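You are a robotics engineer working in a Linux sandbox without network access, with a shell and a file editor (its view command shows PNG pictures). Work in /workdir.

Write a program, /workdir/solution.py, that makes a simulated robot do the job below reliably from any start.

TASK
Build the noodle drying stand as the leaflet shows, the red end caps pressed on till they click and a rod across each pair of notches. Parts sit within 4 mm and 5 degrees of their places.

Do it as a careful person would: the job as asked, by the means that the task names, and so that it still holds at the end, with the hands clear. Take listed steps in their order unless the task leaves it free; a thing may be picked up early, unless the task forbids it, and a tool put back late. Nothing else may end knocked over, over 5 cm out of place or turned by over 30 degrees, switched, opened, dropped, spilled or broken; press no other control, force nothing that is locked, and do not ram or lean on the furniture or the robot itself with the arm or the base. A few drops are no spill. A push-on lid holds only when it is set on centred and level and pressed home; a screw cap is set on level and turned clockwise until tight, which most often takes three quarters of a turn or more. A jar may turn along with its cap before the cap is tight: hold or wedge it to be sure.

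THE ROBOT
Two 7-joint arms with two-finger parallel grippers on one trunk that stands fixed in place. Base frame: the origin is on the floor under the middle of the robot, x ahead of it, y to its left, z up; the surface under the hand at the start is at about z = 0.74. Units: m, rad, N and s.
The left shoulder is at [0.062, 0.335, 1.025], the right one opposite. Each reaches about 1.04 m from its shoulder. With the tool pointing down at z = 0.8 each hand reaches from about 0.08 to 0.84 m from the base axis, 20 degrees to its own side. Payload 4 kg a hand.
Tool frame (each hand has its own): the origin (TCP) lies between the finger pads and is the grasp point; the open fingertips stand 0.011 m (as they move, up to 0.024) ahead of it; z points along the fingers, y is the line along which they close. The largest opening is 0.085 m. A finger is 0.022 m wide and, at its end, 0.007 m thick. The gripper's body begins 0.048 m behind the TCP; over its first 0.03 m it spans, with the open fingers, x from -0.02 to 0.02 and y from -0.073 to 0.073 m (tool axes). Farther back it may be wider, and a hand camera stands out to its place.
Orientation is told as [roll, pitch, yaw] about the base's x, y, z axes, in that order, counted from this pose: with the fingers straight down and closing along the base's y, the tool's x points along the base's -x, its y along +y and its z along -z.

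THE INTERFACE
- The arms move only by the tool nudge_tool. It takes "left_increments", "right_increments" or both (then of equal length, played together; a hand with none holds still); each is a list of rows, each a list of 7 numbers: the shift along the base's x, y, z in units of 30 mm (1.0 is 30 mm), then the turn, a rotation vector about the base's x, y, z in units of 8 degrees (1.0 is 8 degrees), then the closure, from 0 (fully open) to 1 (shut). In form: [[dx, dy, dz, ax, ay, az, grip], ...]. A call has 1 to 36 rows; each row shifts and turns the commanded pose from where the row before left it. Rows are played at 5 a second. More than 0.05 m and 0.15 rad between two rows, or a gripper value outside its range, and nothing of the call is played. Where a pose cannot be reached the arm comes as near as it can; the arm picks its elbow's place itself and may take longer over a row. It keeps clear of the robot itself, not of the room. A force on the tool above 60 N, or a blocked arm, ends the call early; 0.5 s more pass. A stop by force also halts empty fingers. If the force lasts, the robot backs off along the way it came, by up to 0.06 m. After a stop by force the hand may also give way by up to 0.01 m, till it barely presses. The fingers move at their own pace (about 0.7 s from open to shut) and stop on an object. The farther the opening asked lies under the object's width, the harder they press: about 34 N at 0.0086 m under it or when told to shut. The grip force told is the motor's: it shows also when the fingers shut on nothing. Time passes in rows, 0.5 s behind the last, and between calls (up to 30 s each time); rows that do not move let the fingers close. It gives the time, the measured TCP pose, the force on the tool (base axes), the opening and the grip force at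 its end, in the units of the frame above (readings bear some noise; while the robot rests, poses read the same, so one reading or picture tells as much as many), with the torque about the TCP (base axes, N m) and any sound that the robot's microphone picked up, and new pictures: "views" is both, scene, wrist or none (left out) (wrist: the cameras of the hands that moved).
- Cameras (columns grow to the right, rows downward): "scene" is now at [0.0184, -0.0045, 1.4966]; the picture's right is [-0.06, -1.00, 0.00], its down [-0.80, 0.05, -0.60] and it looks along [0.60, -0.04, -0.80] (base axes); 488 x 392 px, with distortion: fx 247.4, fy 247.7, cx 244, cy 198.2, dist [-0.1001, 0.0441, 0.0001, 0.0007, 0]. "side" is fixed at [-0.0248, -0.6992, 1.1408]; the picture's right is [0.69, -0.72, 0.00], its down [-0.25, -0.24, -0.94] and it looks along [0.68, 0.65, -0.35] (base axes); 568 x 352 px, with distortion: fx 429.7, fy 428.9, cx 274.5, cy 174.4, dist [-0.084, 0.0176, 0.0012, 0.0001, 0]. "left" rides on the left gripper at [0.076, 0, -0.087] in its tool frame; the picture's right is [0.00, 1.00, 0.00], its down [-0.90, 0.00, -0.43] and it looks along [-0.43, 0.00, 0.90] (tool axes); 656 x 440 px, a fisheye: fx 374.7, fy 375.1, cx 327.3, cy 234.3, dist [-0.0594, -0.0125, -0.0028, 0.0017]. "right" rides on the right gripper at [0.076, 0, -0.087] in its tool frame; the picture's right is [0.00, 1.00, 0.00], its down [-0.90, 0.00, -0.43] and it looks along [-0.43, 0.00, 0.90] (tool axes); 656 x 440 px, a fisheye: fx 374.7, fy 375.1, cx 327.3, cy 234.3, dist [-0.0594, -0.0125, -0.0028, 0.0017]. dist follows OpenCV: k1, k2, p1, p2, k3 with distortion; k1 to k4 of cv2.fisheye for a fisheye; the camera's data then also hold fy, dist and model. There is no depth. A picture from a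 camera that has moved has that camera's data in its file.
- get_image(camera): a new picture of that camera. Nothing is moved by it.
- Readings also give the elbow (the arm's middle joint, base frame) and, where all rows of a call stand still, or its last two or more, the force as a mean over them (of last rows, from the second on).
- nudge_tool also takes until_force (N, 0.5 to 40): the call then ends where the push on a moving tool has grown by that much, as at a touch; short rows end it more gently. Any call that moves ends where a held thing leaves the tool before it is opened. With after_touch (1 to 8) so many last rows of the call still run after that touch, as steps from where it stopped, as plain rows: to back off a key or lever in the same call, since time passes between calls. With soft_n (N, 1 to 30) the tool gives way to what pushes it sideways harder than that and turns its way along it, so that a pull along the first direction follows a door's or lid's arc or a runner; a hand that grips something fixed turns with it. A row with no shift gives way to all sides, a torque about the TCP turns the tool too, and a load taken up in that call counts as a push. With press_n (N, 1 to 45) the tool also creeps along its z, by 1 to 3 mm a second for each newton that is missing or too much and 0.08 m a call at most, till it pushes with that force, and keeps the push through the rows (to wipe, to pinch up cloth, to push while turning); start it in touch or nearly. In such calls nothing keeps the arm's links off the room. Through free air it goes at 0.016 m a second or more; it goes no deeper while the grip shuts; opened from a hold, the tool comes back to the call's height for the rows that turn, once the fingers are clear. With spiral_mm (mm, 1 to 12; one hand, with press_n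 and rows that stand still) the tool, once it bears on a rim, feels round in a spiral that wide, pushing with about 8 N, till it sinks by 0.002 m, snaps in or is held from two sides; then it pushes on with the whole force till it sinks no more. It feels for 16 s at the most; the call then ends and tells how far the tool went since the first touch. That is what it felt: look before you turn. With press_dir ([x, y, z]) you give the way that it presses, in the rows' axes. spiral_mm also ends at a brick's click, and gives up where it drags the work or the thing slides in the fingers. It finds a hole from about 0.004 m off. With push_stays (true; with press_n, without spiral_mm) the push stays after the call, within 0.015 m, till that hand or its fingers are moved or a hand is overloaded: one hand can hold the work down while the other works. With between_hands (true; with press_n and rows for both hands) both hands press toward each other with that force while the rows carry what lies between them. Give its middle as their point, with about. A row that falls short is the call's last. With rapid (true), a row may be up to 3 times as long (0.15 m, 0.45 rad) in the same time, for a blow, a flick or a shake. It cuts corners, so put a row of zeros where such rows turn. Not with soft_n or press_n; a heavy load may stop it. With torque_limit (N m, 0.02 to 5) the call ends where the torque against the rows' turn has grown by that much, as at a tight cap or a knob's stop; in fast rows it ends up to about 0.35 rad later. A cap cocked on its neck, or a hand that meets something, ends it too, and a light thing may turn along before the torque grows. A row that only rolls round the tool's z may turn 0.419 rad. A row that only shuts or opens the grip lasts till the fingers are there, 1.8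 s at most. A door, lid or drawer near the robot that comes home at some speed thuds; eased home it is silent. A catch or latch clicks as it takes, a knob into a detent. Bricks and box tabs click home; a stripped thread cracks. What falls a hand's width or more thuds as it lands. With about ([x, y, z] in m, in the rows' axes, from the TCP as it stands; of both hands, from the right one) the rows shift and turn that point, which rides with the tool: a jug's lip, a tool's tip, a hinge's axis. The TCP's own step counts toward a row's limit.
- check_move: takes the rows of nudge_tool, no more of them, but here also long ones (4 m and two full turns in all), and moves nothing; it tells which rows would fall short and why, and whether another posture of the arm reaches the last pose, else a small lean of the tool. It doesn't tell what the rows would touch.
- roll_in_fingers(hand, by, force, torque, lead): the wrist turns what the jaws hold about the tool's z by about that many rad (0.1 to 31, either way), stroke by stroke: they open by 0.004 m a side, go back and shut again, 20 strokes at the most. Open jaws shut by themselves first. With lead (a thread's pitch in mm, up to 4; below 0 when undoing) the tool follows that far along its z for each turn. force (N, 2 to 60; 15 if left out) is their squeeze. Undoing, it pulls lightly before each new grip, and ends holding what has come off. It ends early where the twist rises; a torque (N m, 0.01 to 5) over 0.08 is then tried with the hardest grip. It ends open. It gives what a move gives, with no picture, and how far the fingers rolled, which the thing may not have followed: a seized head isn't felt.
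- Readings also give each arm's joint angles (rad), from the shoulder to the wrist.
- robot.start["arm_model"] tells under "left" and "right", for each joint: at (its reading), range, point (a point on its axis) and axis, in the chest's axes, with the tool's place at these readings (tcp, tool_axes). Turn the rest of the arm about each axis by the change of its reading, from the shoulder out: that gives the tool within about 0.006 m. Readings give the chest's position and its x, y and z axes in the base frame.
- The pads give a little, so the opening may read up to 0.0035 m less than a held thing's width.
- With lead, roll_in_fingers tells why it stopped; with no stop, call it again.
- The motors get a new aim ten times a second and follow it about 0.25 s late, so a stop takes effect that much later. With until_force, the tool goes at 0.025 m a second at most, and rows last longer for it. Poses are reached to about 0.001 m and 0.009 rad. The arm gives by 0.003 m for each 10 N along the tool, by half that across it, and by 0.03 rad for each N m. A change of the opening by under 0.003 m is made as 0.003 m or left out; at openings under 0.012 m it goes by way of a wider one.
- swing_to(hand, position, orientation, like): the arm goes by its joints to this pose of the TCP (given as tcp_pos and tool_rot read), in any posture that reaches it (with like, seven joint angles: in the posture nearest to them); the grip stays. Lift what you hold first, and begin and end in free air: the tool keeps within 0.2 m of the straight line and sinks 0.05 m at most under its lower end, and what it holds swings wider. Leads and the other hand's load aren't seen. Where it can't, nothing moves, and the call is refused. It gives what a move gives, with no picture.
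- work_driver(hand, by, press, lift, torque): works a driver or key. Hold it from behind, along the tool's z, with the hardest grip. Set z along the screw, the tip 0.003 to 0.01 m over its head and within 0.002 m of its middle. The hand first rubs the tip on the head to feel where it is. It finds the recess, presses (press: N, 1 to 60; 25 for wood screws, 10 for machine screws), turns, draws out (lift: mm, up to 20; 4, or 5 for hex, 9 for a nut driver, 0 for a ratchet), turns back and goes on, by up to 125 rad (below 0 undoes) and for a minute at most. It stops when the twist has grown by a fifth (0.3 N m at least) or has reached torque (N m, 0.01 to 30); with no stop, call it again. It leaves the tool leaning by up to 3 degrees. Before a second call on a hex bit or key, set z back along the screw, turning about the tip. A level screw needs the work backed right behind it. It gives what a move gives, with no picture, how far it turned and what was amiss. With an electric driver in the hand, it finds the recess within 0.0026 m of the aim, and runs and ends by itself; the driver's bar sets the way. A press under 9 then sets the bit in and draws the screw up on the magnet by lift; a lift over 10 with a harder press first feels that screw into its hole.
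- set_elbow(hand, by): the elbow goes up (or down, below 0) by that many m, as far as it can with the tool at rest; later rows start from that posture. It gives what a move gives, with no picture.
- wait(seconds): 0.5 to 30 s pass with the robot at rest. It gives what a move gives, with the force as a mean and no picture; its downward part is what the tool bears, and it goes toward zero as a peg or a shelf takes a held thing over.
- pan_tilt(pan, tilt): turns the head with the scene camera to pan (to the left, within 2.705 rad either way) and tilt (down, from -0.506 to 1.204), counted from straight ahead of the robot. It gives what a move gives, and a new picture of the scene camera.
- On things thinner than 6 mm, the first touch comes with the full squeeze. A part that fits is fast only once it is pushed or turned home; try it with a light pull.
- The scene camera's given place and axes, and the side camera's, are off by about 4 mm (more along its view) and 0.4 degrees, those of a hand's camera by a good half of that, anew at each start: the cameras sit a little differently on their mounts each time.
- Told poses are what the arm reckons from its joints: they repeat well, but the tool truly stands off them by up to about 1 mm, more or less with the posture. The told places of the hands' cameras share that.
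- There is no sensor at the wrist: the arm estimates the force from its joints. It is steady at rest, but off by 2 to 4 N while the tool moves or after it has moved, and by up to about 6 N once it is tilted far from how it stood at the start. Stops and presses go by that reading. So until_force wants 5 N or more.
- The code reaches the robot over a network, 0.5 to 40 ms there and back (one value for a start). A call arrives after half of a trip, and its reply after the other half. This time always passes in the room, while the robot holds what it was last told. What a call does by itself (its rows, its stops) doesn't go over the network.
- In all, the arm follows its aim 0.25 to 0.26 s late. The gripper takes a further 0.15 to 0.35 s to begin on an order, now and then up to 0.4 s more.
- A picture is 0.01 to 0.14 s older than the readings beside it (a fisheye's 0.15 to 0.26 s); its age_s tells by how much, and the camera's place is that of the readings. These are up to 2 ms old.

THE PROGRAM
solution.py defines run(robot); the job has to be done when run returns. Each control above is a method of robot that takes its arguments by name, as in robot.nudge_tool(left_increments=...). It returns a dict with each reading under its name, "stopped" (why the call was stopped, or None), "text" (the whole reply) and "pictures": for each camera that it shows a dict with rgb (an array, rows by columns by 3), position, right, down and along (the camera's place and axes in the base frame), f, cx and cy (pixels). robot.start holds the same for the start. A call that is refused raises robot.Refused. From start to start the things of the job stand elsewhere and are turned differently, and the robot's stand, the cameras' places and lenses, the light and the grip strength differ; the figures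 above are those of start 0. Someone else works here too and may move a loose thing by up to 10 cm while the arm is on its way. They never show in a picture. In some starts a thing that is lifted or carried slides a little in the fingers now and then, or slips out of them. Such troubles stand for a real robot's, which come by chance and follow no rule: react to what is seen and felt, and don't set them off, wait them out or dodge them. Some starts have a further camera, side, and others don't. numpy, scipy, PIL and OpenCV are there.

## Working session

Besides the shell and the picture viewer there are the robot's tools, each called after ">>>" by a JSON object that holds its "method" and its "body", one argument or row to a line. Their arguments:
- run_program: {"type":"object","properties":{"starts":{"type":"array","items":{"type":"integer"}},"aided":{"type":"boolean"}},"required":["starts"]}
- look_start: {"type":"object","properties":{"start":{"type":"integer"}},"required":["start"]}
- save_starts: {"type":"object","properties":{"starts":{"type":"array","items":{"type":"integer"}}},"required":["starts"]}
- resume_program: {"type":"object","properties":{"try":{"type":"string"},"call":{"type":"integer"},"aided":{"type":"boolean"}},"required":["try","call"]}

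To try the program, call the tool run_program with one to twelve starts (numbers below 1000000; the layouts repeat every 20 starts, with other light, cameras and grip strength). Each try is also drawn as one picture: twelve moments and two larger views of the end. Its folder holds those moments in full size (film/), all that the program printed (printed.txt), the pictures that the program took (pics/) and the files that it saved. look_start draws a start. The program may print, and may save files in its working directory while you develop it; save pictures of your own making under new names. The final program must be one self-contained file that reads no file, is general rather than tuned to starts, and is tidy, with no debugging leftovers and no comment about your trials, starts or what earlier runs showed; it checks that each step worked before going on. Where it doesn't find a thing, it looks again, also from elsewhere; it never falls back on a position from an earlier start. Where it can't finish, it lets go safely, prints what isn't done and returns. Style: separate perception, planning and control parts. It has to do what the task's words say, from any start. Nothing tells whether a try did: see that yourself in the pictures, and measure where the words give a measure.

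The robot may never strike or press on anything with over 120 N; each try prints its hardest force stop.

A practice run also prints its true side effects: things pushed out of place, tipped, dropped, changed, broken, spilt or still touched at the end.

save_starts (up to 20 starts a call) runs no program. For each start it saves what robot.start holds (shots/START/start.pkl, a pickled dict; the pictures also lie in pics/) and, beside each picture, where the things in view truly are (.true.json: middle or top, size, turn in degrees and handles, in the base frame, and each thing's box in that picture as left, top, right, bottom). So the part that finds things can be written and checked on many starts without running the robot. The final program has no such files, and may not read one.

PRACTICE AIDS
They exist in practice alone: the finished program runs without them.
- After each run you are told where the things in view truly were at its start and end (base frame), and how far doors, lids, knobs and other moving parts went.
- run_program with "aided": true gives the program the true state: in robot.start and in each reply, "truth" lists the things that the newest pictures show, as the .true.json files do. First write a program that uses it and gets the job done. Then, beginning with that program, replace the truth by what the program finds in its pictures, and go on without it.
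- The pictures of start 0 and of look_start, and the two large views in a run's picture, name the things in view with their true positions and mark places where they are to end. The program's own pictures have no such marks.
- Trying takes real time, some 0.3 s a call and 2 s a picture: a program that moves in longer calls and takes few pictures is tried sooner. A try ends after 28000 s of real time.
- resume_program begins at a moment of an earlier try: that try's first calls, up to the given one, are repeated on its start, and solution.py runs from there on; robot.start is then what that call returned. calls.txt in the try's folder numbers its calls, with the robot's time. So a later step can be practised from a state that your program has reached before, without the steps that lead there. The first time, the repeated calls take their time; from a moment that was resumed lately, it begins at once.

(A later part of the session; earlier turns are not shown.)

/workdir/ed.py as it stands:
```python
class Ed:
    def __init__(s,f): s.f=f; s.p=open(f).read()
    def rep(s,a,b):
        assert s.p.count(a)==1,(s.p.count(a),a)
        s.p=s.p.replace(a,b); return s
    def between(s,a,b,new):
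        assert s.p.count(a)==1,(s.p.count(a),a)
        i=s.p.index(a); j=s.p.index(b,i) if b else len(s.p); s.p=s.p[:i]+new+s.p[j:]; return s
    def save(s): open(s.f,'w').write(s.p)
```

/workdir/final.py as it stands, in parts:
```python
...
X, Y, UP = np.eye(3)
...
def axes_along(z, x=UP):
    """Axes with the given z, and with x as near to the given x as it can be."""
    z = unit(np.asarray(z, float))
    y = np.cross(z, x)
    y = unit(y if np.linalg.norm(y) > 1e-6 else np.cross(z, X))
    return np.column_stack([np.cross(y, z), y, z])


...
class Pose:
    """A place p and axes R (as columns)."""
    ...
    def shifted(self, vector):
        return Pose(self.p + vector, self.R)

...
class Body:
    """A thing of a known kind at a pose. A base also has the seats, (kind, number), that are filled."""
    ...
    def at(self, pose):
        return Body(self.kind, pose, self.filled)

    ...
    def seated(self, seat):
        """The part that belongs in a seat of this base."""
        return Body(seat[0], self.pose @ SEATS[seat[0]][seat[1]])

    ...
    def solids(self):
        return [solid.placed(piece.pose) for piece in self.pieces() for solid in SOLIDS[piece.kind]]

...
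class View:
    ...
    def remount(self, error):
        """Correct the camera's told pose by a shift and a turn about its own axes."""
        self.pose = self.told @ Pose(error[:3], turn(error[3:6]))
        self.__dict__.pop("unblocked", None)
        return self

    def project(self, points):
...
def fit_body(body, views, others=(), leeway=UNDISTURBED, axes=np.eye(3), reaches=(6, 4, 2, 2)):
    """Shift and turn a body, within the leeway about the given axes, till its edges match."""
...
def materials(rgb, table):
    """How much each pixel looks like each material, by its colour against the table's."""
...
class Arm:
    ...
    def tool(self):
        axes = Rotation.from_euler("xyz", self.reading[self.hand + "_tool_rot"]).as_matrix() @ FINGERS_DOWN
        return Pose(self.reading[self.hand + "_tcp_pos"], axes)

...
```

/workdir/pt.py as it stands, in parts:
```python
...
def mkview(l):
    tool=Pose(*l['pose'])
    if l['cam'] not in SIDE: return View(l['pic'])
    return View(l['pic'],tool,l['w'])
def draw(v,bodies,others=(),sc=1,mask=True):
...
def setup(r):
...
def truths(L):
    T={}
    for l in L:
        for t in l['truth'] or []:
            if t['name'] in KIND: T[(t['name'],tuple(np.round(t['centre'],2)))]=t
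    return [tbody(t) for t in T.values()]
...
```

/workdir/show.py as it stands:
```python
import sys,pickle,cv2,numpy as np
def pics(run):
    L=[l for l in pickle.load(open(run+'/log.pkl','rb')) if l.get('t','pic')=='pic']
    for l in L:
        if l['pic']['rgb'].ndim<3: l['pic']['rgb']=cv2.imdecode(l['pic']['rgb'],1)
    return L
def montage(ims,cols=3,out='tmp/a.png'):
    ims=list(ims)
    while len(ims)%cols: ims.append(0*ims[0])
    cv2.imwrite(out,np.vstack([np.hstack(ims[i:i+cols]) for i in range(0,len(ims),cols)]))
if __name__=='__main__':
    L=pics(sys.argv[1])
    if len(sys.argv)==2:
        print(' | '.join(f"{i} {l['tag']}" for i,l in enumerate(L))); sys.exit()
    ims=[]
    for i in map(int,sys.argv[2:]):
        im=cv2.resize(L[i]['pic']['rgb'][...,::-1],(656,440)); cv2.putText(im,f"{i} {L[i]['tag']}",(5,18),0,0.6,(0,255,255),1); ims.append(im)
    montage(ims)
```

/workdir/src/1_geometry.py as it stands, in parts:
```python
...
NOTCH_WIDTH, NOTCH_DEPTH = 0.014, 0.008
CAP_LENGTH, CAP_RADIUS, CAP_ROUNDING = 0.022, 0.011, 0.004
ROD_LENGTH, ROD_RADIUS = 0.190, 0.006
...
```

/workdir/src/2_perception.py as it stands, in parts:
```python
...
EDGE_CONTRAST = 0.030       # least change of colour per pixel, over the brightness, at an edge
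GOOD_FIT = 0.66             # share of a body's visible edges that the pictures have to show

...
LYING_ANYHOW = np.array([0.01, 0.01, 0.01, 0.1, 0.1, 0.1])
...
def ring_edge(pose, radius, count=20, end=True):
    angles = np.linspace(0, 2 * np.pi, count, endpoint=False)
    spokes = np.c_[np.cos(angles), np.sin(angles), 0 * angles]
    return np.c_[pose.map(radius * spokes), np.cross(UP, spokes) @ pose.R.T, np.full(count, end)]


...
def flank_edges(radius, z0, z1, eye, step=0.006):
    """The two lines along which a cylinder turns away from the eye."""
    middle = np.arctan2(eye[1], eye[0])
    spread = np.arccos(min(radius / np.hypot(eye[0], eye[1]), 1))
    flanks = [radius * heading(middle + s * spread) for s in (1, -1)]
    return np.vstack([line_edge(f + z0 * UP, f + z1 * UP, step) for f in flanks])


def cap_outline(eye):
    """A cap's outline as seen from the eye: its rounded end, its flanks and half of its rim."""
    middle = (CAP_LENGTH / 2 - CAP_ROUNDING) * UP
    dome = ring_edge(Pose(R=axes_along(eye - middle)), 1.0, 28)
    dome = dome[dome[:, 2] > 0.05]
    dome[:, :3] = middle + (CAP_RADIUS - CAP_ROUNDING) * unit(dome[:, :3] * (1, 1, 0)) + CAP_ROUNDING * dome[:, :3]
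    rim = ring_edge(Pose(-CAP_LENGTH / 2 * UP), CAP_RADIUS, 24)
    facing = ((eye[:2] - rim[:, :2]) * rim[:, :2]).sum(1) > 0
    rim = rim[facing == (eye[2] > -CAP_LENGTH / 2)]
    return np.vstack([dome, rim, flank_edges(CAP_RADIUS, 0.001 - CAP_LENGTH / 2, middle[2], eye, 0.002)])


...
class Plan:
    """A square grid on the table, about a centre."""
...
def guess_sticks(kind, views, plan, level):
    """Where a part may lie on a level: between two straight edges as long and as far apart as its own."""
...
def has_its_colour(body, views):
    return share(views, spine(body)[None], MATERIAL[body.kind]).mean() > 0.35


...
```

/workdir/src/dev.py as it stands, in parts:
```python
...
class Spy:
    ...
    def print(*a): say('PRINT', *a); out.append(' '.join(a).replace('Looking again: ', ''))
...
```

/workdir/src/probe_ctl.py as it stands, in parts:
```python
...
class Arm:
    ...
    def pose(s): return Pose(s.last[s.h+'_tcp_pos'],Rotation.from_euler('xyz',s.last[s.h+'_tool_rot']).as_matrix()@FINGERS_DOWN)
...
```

```bash
cd /workdir && cat >> pt.py <<'E'

def unpk(x): return x and Body(x[0],Pose(x[1],x[2]),x[3])
def logview(l):
    v=mkview(l).remount(l['mount'])
    if l['colour'] is not None: v.materials=materials(v.rgb,l['colour'])
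    return v
def crop(v,bodies,centre,half=70,sc=4,others=()):
    im=draw(v,bodies,others,sc=sc,mask=False); c=v.project(np.asarray(centre)); 
    return cv2.getRectSubPix(im,(2*half*sc,2*half*sc),tuple(float(x) for x in c*sc))
E
cat > v1.py <<'E'
exec(open('pt.py').read())
L=pics('runs/013_start8'); M=pics('runs/013_start6')
ims=[]
for l in (L[41],L[48]):
    v=logview(l); b=unpk(l['load']); b=b.at(v.tool@b.pose); ims.append(crop(v,[b],b.pose.p,55))
l=L[40]; v=logview(l); B=[unpk(x) for x in l['bodies']]; b=min([x for x in B if x.kind=='cap'],key=lambda x:np.linalg.norm(x.pose.p-v.tool.p)); b=fit_body(b,[v]).body; ims.append(crop(v,[b],b.pose.p,55))
l=M[42]; v=logview(l); B=[unpk(x) for x in l['bodies']]; b=B[0].seated(('post',1)); ims.append(crop(v,[b],b.pose.p+0.06*UP,110,2,B[0].solids()))
l=L[21]; v=logview(l); b=unpk(l['load']); b=b.at(v.tool@b.pose); ims.append(crop(v,[b,unpk(l['bodies'][0])],b.pose.p,110,2))
ims.append(crop(v,[b,unpk(l['bodies'][0])],b.pose.p-0.09*UP,36,6)[:432,:432]); ims[-1]=cv2.resize(ims[-1],(440,440))
montage(ims)
E
python v1.py
```

```text
(no output)
```

View /workdir/tmp/a.png

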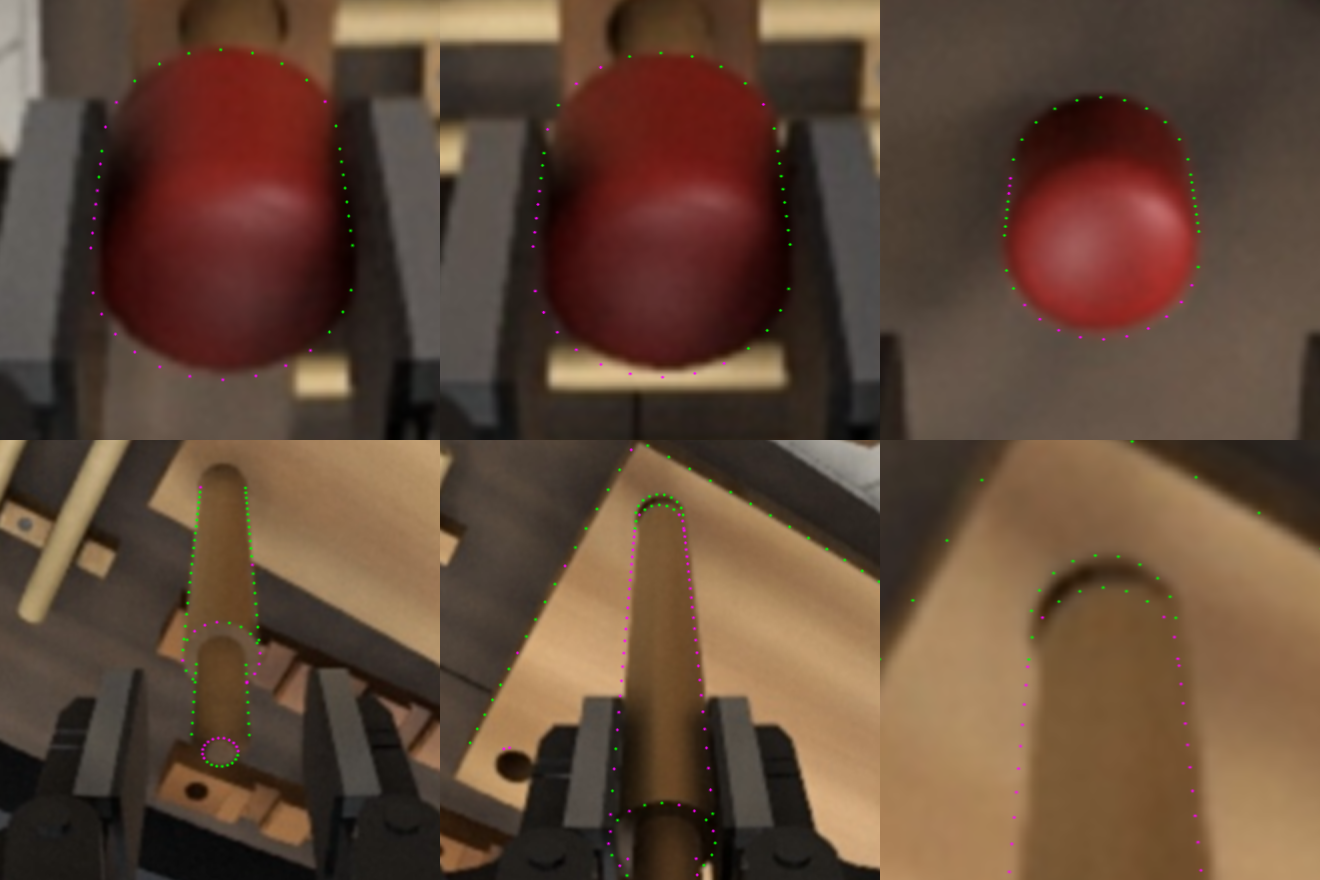

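```bash
cd /workdir && cat > v2.py <<'E'
exec(open('pt.py').read())
L=pics('runs/013_start8')
cases=[]
prev=''
for i,l in enumerate(L):
    if l['tag'].startswith('hover cap') and prev.startswith('pick'):
        v=logview(l); b=unpk(l['load']); cases.append(('hand',v,b.at(v.tool@b.pose),[]))
    if l['tag']=='pick cap':
        v=logview(l); B=[unpk(x) for x in l['bodies']]; b=min([x for x in B if x.kind=='cap'],key=lambda x:np.linalg.norm(x.pose.p-v.tool.p)); cases.append(('pick',v,b,[]))
    if l['tag']=='done' and prev.startswith('hover cap'):
        v=logview(l); s=unpk(l['bodies'][0]); b=s.seated(('cap',int(prev[-1]))); cases.append(('done',v,b.at(b.pose.shifted(0.002*UP)),s.solids()))
    prev=l['tag']
for R,r in ((0.011,0.004),(0.011,0.005),(0.011,0.006),(0.0108,0.0055),(0.0107,0.005),(0.0107,0.006)):
    CAP_RADIUS,CAP_ROUNDING=R,r
    out={}
    for t,v,b,o in cases:
        ax=axes_along(b.pose.p-v.pose.p,v.pose.R[:,0])
        f=fit_body(b,[v],o,np.array([.005,.005,.02,1e-4,1e-4,1e-4]),ax)
        g=fit_body(b,[v],o,np.array([.005,.005,.0001,1e-4,1e-4,1e-4]),ax)
        out.setdefault(t,[]).append('%.1f(%.2f,%.2f)'%((f.pose.p-b.pose.p)@ax[:,2]*1e3,g.sides,g.ends))
    print(R,r); [print('  ',k,*x) for k,x in out.items()]
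E
python v2.py
```

```text
0.011 0.004
   pick 6.0(0.47,0.61) 5.0(0.71,0.91) 4.5(0.71,0.72) 5.8(0.71,0.61)
   hand 3.9(0.47,0.54) 5.3(0.59,0.54) 4.6(0.47,0.46) 3.8(0.47,0.54)
   done 8.3(0.59,0.46) 9.3(0.35,0.61) 9.2(0.65,0.61) 5.4(0.71,0.69)
0.011 0.005
   pick 4.1(0.60,0.83) 3.2(0.67,0.91) 2.9(0.67,0.94) 4.1(0.73,0.76)
   hand 2.3(0.47,0.91) 3.6(0.60,0.61) 3.0(0.73,0.50) 3.0(0.67,0.72)
   done 7.5(0.53,0.61) 8.9(0.33,0.69) 8.5(0.67,0.69) 4.7(0.73,0.83)
0.011 0.006
   pick 2.4(0.67,0.94) 1.6(0.73,0.94) 1.3(0.67,0.94) 2.4(0.73,0.94)
   hand 0.5(0.53,0.91) 1.8(0.33,0.83) 1.5(0.67,0.91) 1.8(0.67,0.87)
   done 7.3(0.60,0.83) 8.4(0.27,0.87) 7.8(0.53,0.80) 4.1(0.80,0.94)
0.0108 0.0055
   pick 0.7(0.73,0.94) -0.4(0.93,0.94) -0.5(0.73,0.94) 0.9(0.93,0.94)
   hand -0.3(0.80,0.94) 1.0(0.67,0.91) 0.5(0.73,0.91) 0.7(0.80,0.91)
   done 4.5(0.60,0.87) 5.7(0.53,0.91) 5.9(0.60,0.80) 0.0(0.93,0.94)
0.0107 0.005
   pick 0.4(0.73,0.94) -0.8(0.93,0.94) -1.1(0.73,0.94) 0.6(0.93,0.94)
   hand -0.3(0.80,0.94) 0.8(0.73,0.91) 0.4(0.73,0.91) -0.5(0.80,0.94)
   done 3.8(0.67,0.87) 4.5(0.73,0.91) 5.1(0.60,0.83) -0.2(0.93,0.91)
0.0107 0.006
   pick -1.6(0.80,0.94) -2.5(0.93,0.91) -2.7(0.80,0.80) -1.2(0.93,0.94)
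   hand -2.0(0.87,0.72) -0.7(0.80,0.83) -1.2(0.73,0.91) -0.6(0.80,0.72)
   done -0.2(0.67,0.87) 0.5(0.73,0.87) 4.8(0.60,0.83) -2.0(0.93,0.91)
```

```bash
cd /workdir && python - <<'E'
from ed import Ed
Ed('src/1_geometry.py').rep("CAP_LENGTH, CAP_RADIUS, CAP_ROUNDING = 0.022, 0.011, 0.004","CAP_LENGTH, CAP_RADIUS, CAP_ROUNDING = 0.022, 0.011, 0.005").save()
Ed('src/2_perception.py').rep('''    middle = (CAP_LENGTH / 2 - CAP_ROUNDING) * UP
''','''    middle, radius = (CAP_LENGTH / 2 - CAP_ROUNDING) * UP, CAP_RADIUS - DARK_FRINGE
''').rep("middle + (CAP_RADIUS - CAP_ROUNDING) * unit","middle + (radius - CAP_ROUNDING) * unit").rep("rim = ring_edge(Pose(-CAP_LENGTH / 2 * UP), CAP_RADIUS, 24)","rim = ring_edge(Pose(-CAP_LENGTH / 2 * UP), radius, 24)").rep("flank_edges(CAP_RADIUS, 0.001","flank_edges(radius, 0.001").rep('''GOOD_FIT = 0.66  ''','''DARK_FRINGE = 0.0003        # the width of a cap's border that is too dark to show red
GOOD_FIT = 0.66  ''').save()
E
cat > v3.py <<'E'
exec(open('pt.py').read())
def dbg(V,stand,table):
    plan=Plan(stand.pose.p+0.05*Y,0.55,0.002)
    for n,poses in enumerate(guess_sticks('rail',V,plan,table)):
        if n>3: break
        print('guess',np.round(poses[0].p,3),np.round(poses[0].axis,2))
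        for p in poses:
            f=fit_body(Body('rail',p),V,stand.solids(),leeway=LYING_ANYHOW,reaches=(6,6,4,2,2))
            print('   %.2f %.2f n%d'%(f.sides,f.ends,f.count),np.round(f.pose.p,4),np.round(f.pose.R[:,0],2),has_its_colour(f.body,V))
L=pics('runs/013_start6'); idx=[5,6,7,8,9,15,16,17,18,19]
for i in idx:
    src=next(l for l in L[20:] if l['cam']==L[i]['cam']); L[i]['mount'],L[i]['colour']=src['mount'],src['colour']
V=[logview(L[i]) for i in idx]; dbg(V,unpk(L[20]['bodies'][0]),L[20]['table'])
T=[b for b in truths(L[:20]) if b.kind=='rail']; print([b.pose.p for b in T])
montage([draw(v,T) for v in V[:3]+V[5:8]])
L,out=setup('runs/012_start2'); V=out['left'][0][5:]+out['right'][0][5:]; s=Body('base',out['right'][1]); dbg(V,s,s.pose.p[2]-0.015); print([b.pose.p for b in truths(L) if b.kind=='rail'])
E
python v3.py
```

```text
guess [ 0.242 -0.171  0.75 ] [-0.1   0.99  0.  ]
   0.36 0.34 n1219 [ 0.2425 -0.1699  0.75  ] [0.24 0.01 0.97] True
   0.37 0.29 n1215 [ 0.2458 -0.1697  0.7565] [ 1.    0.05 -0.05] True
   0.41 0.32 n1095 [ 0.2443 -0.1706  0.7524] [-0.26  0.   -0.97] True
   0.40 0.28 n1225 [ 0.2464 -0.1683  0.7563] [-0.98 -0.07  0.18] True
guess [ 0.316 -0.155  0.75 ] [-0.03  1.    0.  ]
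   0.89 0.84 n1590 [ 0.3145 -0.1578  0.7476] [ 0.01 -0.    1.  ] True
   0.79 0.70 n1597 [ 0.3145 -0.1577  0.7484] [ 1.    0.03 -0.09] True
   0.82 0.89 n1451 [ 0.3148 -0.1576  0.7485] [-0.02 -0.   -1.  ] True
   0.72 0.72 n1591 [ 0.3142 -0.1577  0.7486] [-0.99 -0.03  0.13] True
guess [ 0.308 -0.599  0.75 ] [0.21 0.98 0.  ]
   0.41 0.18 n575 [ 0.3091 -0.5986  0.7586] [0.   0.11 0.99] False
   0.35 0.38 n591 [ 0.3109 -0.5969  0.7582] [ 0.98 -0.19  0.02] False
   0.41 0.19 n532 [ 0.3084 -0.5974  0.7539] [ 0.   -0.06 -1.  ] False
   0.42 0.30 n594 [ 0.3106 -0.5947  0.7606] [-0.98  0.19 -0.02] False
guess [ 0.5   -0.143  0.75 ] [0.07 1.   0.  ]
   0.46 0.22 n317 [ 0.5024 -0.1378  0.7523] [ 0.13 -0.11  0.99] True
   0.20 0.14 n546 [ 0.5129 -0.1377  0.7587] [ 0.97 -0.15 -0.17] False
   0.45 0.28 n296 [ 0.5022 -0.1392  0.7524] [-0.07  0.1  -0.99] True
   0.19 0.12 n598 [ 0.5129 -0.1385  0.7601] [-0.96  0.15  0.23] False
[array([ 0.314, -0.157,  0.75 ]), array([ 0.246, -0.19 ,  0.75 ])]
guess [0.508 0.012 0.75 ] [-0.07  1.    0.  ]
   0.96 0.78 n1299 [0.5074 0.0096 0.7507] [0.06 0.   1.  ] True
   0.78 0.66 n1303 [0.5083 0.0093 0.7516] [ 1.    0.08 -0.06] True
   0.86 0.79 n1198 [0.5076 0.0098 0.7515] [-0.06 -0.   -1.  ] True
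   0.76 0.58 n1335 [0.5083 0.0095 0.7512] [-1.   -0.08  0.06] True
guess [ 0.452 -0.008  0.75 ] [-0.07  1.    0.  ]
   0.98 0.77 n1242 [ 0.453  -0.0099  0.7515] [0.03 0.   1.  ] True
   0.71 0.56 n1241 [ 0.4516 -0.0102  0.7522] [ 0.98  0.06 -0.21] True
   0.81 0.75 n1155 [ 0.4532 -0.0096  0.7521] [-0.03  0.   -1.  ] True
   0.72 0.54 n1246 [ 0.4519 -0.0099  0.7504] [-0.99 -0.06  0.11] True
guess [ 0.578 -0.44   0.75 ] [0.1  0.99 0.  ]
   0.38 0.17 n940 [ 0.5783 -0.4392  0.7489] [-0.01 -0.01  1.  ] True
   0.34 0.34 n970 [ 0.5787 -0.4403  0.7479] [ 0.99 -0.12  0.03] True
   0.38 0.19 n853 [ 0.5783 -0.4386  0.7486] [ 0. -0. -1.] True
   0.40 0.26 n986 [ 0.5791 -0.4408  0.745 ] [-0.99  0.12 -0.01] True
guess [ 0.734 -0.416  0.75 ] [-0.21  0.98  0.  ]
   0.41 0.20 n782 [ 0.7318 -0.4181  0.7492] [ 0.01 -0.06  1.  ] True
   0.34 0.38 n785 [ 0.7323 -0.4158  0.7524] [0.98 0.2  0.01] True
   0.38 0.26 n705 [ 0.7318 -0.4181  0.7485] [-0.01  0.05 -1.  ] True
   0.46 0.23 n755 [ 0.7328 -0.419   0.7529] [-0.98 -0.2  -0.01] True
[array([0.508, 0.011, 0.75 ]), array([ 0.452, -0.008,  0.75 ])]
```

View /workdir/tmp/a.png

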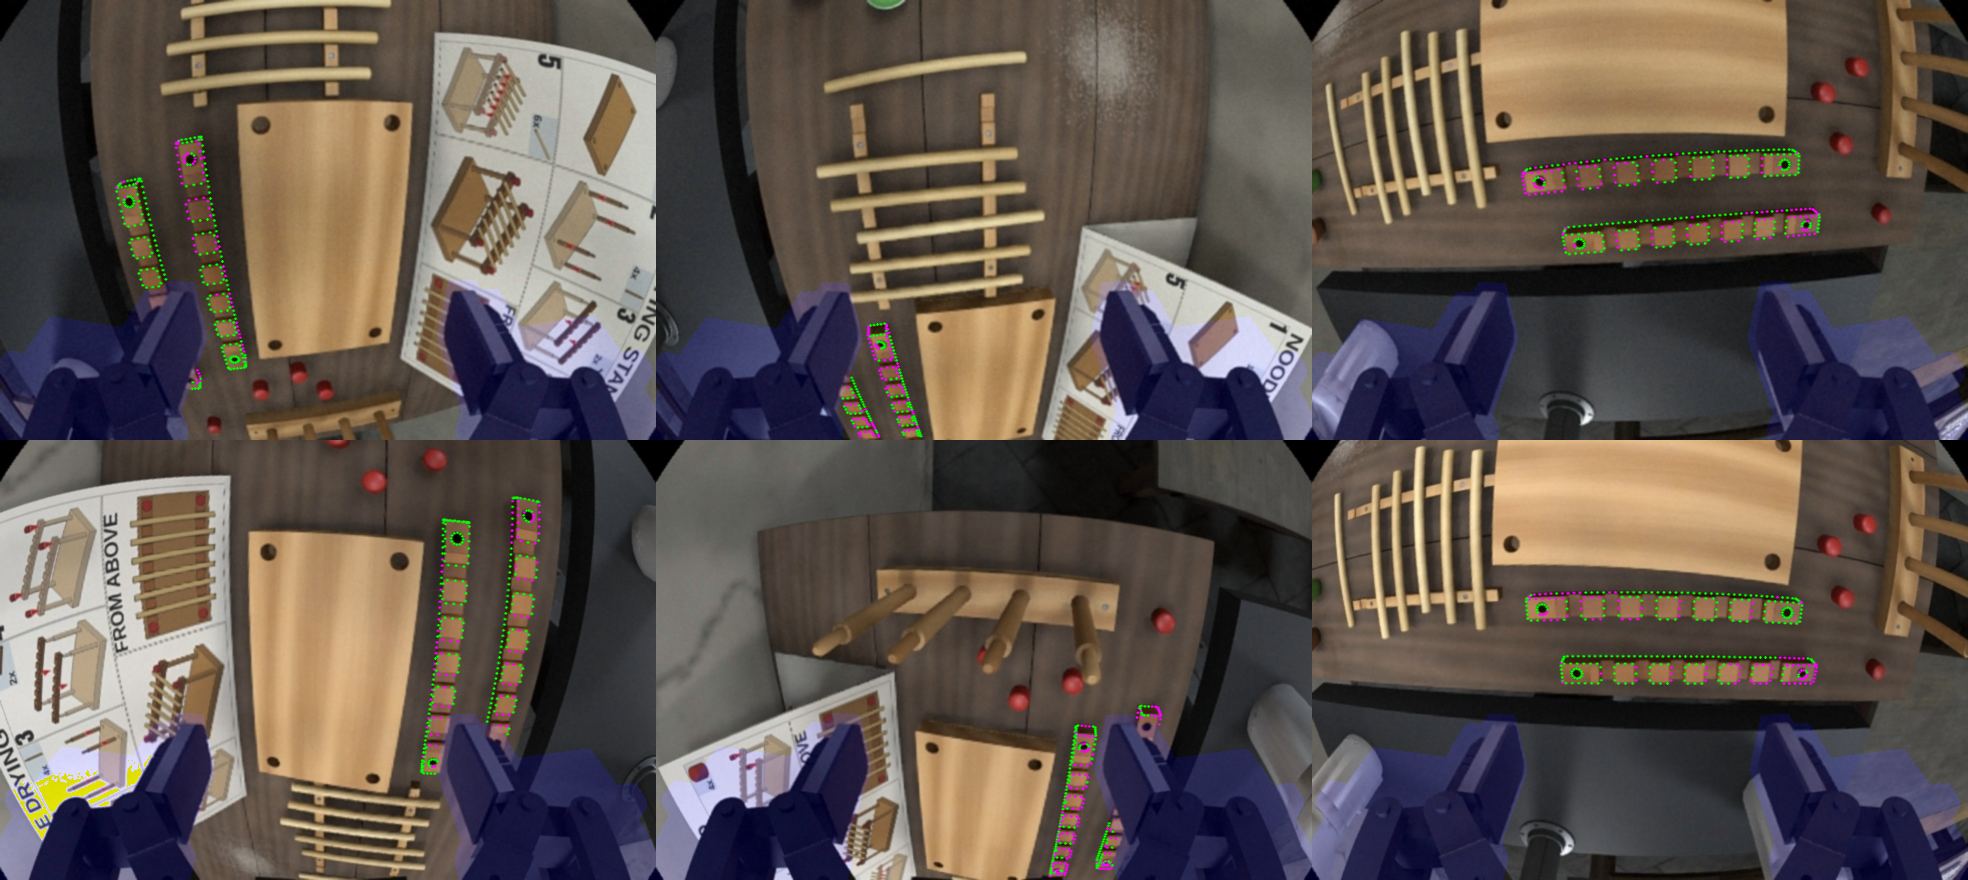

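```bash
cd /workdir && cat > v2.py <<'E'
exec(open('pt.py').read())
cases=[]
for r in ('runs/013_start8','runs/013_start6'):
  L=pics(r); prev=''
  for i,l in enumerate(L):
    if l['tag']=='pick post':
        v=logview(l); B=[unpk(x) for x in l['bodies']]; b=min([x for x in B if x.kind=='post'],key=lambda x:np.linalg.norm(x.pose.p-v.tool.p)); cases.append((v,fit_body(b,[v]).body))
    if l['tag']=='done' and prev.startswith('hover post'):
        v=logview(l); s=unpk(l['bodies'][0]); cases.append((v,fit_body(s.seated(('post',int(prev[-1]))),[v],s.solids()).body))
    prev=l['tag']
montage([crop(v,[b],b.pose.p+0.07*UP,44,5) for v,b in cases[:3]+cases[8:11]])
E
python v2.py
```

```text
(no output)
```

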